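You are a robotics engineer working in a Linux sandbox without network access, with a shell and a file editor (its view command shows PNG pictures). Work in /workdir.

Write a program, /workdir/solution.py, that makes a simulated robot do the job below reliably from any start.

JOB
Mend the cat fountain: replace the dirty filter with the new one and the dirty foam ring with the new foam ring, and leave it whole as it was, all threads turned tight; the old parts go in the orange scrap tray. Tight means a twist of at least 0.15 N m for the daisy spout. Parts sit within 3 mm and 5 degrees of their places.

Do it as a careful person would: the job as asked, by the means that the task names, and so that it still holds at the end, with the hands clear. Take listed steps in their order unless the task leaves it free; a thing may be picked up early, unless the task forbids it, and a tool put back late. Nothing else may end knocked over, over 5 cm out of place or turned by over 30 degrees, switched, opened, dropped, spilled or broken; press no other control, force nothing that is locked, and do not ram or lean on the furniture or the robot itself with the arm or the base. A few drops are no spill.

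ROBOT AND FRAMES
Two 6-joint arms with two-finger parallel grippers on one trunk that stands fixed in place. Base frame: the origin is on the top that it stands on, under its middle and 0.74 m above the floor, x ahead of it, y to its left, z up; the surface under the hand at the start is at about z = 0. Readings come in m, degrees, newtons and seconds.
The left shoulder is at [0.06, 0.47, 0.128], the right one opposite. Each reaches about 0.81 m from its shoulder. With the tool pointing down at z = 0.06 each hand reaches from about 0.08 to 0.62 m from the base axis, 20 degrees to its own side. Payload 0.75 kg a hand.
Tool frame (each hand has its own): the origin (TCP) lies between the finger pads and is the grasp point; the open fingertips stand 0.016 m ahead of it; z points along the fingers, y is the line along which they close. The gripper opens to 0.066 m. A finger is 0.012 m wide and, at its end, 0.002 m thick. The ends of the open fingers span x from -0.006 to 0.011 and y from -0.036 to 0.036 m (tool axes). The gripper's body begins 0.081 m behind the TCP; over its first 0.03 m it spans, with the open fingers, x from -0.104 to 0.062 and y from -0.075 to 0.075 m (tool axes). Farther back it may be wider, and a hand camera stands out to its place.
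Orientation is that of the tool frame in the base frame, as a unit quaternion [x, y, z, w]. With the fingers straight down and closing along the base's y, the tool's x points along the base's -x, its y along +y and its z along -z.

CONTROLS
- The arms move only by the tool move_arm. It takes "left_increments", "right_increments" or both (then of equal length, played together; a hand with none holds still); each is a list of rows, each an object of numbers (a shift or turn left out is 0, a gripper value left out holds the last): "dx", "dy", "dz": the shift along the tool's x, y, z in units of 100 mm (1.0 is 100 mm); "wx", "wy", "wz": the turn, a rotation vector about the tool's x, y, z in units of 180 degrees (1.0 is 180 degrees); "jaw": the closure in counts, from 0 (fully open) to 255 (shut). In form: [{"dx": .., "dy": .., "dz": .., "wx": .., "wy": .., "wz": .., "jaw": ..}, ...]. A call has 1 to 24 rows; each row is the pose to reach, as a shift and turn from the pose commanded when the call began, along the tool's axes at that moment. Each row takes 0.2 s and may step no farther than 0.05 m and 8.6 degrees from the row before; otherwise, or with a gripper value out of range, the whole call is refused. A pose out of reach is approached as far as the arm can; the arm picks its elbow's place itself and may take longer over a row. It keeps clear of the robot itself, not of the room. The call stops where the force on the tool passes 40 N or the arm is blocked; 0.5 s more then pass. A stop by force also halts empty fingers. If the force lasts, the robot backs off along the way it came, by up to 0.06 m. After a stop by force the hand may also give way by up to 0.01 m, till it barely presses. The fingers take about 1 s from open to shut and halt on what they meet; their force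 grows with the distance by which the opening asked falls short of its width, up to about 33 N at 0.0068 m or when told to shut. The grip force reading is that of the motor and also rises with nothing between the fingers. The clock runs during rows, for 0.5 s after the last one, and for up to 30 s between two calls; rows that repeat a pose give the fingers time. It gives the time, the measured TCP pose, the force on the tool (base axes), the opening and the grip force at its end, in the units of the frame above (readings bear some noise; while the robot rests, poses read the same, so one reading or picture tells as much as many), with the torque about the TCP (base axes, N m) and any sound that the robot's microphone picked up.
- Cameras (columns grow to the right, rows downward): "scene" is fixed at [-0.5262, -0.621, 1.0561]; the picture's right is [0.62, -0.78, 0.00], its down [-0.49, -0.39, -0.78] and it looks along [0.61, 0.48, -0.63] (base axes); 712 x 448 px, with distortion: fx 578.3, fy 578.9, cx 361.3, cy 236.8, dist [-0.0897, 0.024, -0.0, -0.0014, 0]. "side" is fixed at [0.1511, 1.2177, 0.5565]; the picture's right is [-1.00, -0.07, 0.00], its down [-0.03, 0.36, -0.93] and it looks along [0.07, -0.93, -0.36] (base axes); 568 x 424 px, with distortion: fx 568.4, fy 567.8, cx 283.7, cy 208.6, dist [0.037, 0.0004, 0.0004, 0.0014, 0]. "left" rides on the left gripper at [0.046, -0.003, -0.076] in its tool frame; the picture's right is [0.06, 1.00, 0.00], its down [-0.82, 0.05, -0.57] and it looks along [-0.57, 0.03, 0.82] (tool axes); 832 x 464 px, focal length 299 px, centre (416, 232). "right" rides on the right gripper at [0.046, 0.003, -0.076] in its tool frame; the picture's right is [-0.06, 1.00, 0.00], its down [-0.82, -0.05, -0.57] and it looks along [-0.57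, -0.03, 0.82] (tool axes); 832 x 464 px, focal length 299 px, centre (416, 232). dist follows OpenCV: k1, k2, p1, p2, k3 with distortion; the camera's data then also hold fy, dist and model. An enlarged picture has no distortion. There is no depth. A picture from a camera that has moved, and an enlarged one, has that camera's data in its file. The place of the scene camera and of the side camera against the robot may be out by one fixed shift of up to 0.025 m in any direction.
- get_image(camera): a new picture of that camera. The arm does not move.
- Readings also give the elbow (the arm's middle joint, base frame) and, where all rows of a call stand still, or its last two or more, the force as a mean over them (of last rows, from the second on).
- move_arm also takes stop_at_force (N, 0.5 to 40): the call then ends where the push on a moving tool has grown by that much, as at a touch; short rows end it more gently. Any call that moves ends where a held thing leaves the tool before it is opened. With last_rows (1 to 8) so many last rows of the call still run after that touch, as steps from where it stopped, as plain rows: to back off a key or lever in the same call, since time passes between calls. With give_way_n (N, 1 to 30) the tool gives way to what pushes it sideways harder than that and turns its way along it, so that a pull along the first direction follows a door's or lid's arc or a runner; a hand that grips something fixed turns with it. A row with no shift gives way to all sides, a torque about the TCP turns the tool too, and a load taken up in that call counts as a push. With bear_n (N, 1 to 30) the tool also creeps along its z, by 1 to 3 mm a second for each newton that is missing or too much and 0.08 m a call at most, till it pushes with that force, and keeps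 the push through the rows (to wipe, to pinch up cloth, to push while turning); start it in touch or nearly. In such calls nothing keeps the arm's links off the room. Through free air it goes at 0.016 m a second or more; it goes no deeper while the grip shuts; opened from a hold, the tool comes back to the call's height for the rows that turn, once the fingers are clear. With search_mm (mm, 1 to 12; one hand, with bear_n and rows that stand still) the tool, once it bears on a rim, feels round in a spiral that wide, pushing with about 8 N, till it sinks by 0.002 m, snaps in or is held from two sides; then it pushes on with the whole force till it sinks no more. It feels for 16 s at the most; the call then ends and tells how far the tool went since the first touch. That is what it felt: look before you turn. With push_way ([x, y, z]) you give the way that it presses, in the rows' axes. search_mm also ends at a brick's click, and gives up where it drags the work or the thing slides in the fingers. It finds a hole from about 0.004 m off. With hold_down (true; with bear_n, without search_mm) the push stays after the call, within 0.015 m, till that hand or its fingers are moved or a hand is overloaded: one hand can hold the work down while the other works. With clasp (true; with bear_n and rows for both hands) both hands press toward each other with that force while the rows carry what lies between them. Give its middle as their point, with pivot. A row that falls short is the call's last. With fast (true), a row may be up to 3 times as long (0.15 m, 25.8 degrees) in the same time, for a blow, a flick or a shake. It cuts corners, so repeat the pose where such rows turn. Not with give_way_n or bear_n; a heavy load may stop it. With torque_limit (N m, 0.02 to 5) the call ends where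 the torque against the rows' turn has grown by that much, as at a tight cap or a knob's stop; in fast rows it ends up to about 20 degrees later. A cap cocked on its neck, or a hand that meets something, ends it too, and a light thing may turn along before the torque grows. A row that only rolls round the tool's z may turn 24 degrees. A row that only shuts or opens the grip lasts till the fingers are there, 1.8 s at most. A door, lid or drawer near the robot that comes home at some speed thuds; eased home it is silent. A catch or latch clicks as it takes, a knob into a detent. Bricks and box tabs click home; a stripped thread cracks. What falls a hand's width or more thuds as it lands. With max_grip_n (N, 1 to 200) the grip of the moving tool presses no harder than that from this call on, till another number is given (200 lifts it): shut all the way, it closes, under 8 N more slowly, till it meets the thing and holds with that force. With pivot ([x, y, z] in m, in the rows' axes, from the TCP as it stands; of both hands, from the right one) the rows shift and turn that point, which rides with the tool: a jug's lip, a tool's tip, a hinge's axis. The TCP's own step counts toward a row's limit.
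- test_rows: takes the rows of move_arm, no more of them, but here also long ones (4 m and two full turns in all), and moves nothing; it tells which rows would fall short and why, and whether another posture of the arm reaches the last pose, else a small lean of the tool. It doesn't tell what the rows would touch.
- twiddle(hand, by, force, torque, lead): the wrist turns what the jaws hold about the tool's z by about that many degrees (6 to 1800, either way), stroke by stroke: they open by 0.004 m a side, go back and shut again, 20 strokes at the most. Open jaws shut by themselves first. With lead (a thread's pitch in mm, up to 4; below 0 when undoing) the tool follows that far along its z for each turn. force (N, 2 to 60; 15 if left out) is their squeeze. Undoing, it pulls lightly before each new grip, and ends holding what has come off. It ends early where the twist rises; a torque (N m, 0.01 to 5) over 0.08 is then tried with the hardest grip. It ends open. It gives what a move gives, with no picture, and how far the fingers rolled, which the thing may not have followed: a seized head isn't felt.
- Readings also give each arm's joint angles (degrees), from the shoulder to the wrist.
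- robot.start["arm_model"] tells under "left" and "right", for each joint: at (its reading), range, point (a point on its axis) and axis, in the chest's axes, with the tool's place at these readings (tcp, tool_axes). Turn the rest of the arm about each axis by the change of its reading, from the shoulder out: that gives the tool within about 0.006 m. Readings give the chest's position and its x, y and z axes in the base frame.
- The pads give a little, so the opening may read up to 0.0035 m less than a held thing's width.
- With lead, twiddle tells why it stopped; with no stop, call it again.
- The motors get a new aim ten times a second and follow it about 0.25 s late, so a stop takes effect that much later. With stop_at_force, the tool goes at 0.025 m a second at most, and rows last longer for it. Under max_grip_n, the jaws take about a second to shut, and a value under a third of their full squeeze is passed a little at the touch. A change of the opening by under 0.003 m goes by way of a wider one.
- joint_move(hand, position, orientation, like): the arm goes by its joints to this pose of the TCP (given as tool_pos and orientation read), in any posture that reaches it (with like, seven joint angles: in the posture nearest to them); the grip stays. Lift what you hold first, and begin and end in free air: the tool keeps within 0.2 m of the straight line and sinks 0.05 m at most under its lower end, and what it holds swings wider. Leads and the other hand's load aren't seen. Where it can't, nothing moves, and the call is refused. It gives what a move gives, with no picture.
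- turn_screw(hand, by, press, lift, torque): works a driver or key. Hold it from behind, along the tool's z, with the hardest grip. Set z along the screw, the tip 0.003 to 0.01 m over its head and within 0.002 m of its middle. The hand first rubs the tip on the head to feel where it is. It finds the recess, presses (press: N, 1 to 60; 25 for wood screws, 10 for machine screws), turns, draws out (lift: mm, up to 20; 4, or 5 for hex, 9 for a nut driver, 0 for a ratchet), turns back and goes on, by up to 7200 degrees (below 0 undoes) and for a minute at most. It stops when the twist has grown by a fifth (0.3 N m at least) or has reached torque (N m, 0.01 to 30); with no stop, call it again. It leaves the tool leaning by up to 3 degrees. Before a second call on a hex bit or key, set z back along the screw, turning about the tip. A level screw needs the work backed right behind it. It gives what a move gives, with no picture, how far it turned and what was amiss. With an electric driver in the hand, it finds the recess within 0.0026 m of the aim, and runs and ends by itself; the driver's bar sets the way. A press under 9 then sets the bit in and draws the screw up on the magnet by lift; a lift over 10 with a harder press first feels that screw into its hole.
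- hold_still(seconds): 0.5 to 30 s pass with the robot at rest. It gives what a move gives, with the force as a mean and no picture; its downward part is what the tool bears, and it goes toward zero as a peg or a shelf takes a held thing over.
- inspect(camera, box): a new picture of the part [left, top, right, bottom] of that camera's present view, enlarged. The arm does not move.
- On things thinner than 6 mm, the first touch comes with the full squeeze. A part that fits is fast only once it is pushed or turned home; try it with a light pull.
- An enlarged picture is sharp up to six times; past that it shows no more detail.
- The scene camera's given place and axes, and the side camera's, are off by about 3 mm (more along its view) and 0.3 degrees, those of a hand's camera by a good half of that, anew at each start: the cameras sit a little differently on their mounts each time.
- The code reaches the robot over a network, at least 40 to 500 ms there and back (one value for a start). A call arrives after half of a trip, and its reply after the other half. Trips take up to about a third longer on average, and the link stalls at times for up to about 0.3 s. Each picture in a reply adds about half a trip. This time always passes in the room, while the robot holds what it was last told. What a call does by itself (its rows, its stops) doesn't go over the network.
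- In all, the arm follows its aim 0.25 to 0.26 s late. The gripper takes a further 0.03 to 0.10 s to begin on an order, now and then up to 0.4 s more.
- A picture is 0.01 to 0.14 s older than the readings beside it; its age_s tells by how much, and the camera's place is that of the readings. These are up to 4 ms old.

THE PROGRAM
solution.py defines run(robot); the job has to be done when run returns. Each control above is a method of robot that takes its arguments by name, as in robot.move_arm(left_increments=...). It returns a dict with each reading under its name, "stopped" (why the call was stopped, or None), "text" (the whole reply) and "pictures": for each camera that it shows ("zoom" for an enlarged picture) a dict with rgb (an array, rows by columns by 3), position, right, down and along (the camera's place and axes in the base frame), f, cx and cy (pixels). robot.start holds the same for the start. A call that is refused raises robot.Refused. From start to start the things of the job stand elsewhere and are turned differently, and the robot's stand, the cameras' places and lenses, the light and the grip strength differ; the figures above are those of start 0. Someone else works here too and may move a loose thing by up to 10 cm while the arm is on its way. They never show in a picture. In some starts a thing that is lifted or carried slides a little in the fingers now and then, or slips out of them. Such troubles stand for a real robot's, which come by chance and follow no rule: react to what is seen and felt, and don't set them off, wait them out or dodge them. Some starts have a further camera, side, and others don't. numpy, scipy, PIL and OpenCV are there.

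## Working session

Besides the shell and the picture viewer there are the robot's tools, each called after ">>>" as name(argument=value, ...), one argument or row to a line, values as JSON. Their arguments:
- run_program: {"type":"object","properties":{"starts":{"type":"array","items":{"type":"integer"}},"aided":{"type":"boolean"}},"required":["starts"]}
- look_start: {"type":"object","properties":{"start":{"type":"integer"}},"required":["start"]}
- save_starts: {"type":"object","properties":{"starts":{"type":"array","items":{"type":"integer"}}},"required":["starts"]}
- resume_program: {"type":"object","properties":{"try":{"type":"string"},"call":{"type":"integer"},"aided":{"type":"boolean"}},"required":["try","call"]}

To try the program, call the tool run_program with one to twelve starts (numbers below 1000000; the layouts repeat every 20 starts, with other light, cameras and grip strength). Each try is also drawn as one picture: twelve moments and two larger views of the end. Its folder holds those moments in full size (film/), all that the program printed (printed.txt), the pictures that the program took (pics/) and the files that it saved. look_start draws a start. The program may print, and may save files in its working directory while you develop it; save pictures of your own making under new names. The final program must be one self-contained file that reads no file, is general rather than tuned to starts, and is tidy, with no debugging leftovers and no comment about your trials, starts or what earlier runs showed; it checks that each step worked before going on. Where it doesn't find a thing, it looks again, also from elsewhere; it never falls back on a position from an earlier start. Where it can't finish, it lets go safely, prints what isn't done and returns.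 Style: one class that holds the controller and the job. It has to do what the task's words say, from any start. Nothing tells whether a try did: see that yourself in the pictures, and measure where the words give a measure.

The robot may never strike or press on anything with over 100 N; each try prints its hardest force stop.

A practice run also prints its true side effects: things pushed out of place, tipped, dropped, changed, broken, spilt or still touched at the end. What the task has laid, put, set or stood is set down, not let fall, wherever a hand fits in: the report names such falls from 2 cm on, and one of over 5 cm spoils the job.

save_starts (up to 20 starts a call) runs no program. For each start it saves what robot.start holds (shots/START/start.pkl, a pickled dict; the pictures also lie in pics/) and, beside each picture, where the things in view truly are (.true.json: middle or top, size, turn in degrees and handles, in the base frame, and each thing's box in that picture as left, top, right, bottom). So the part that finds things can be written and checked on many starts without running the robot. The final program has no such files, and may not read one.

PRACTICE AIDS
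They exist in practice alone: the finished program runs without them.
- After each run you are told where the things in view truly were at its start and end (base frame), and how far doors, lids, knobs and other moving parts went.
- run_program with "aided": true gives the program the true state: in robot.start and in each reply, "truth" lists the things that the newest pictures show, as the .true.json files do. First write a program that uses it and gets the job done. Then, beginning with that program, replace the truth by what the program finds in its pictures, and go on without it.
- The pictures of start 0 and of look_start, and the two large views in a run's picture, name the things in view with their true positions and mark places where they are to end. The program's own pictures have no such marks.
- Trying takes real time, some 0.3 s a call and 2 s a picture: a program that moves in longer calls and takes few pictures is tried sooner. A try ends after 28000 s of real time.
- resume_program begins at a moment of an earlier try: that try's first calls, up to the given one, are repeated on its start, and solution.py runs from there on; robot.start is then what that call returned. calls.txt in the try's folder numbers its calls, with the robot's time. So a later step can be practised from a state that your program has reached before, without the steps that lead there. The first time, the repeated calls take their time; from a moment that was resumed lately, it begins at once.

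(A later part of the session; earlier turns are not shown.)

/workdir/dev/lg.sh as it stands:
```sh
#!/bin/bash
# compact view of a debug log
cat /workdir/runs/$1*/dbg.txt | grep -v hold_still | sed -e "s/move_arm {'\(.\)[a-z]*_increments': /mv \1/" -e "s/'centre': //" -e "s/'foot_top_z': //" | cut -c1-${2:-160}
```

```bash
cd /workdir/dev; ctx(){ ./lg.sh $1 ${4:-150} | grep -B$3 -A1 "TROUBLE.*#$2 "; }; ctx 042_start11 249 14 | grep -v " mv "; echo; ctx 042_start13 376 14 | grep -v " mv "; echo; ctx 042_start4 746 8; echo; ./lg.sh 042_start10 150 | awk '/^@ FETCHED #744/{p=1} p' | grep -E "^(@|  LOWER|  in_hand|  ~ )" | head
```

```text
#240 look left
#243 look left
  fit daisy spout 2 1 ('sup 0.58 n 147 like 0.92', [315.5, 471.2, 6.5], '65.5')
  fit daisy spout 2 2 None
  ~ see True daisy spout [315.5 471.2   6.5] lean 65.5 err [  8.5 -30.8  31.5] true tilt 68 yaw 112.0
#249 look left
  fit daisy spout 3 1 None
  ~ see False daisy spout [315.5 471.2   6.5] lean 65.5 err [66.5 13.2 31.5] true tilt 68 yaw -136.0
@ TROUBLE in approach #249 Trouble('the daisy spout is no longer under the hand')
@ RETRY

  easiest left daisy spout [254. 193.  19.] yaw -262 z [-0.08  0.64 -0.77] crowd 0.00
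#367 look left
#370 look left
  fit daisy spout 2 1 ('sup 0.68 n 124 like 0.81', [251.4, 200.0, 60.8], '2.2')
  ~ see True daisy spout [251.4 200.   60.8] lean 2.2 err [-4.6 -3.  60.8] true tilt 180 yaw -77.0
#376 look left
  fit daisy spout 3 1 None
  ~ see False daisy spout [251.4 200.   60.8] lean 2.2 err [-25.6 -70.   60.8] true tilt 180 yaw -77.0
@ TROUBLE in approach #376 Trouble('the daisy spout is no longer under the hand')
@ RETRY

  glide False [ 0.1 -1.2  2.5]
  LOWER -3.5
> release left t=1160
#742 t=1161 mv l1} p [102.3 113.7  49. ] tilt [21.6 38.3] yaw 60 F [-0.5, -7.4, -2.6] Mz 0.11 gap 53.0 32.9 
#743 t=1163 mv l2, 'max_grip_n': 200} p [102.4 113.8  49. ] tilt [21.6 38.3] yaw 60 F [0.6, -0.9, 0.2] Mz -0.01 gap 64.9 0.0 
#744 t=1165 mv l4} p [ 96.2 103.7  59. ] tilt [21.5 38.4] yaw 60 F [1.1, 15.9, 1.6] Mz -0.07 gap 64.9 0.0 
#745 t=1166 mv l4} p [91.2 94.2 67.2] tilt [21.5 38.4] yaw 60 F [1.5, 17.0, 0.6] Mz -0.05 gap 64.9 0.0 
#746 t=1167 mv l3} p [91.2 94.  67.3] tilt [21.5 38.4] yaw 60 F [1.7, 16.8, 0.5] Mz -0.06 gap 64.9 0.1 {'left hand out of reach, approached as far as 
@ TROUBLE in release #746 Trouble('the left hand met something (the end of its reach)')
@ RETRY

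@ FETCHED #744
  ~ held daisy spout [324.  -41.7 117.5] lean 0.4 err [ 3.  -2.7  1.5] true tilt 2 yaw -106.0
  in_hand [ 1.6 -0.8 52. ] [-0.2  0. ]
  ~ see True bowl [324.7 -41.    0. ] lean 0.0 err [ 1.7 -3.   0. ] true tilt 0 yaw -97.0
  LOWER 11.8
  ~ held daisy spout [323.8 -42.6 119.4] lean 0.1 err [ 2.8 -2.6  1.4] true tilt 2 yaw -106.0
  in_hand [ 1.7 -0.8 52.2] [-0.2  0. ]
  ~ see True bowl [324.8 -40.8   0. ] lean 0.0 err [ 1.8 -2.8  0. ] true tilt 0 yaw -97.0
  LOWER 11.5
@ TROUBLE in slip_on #774 Trouble('the daisy spout does not go on')
```

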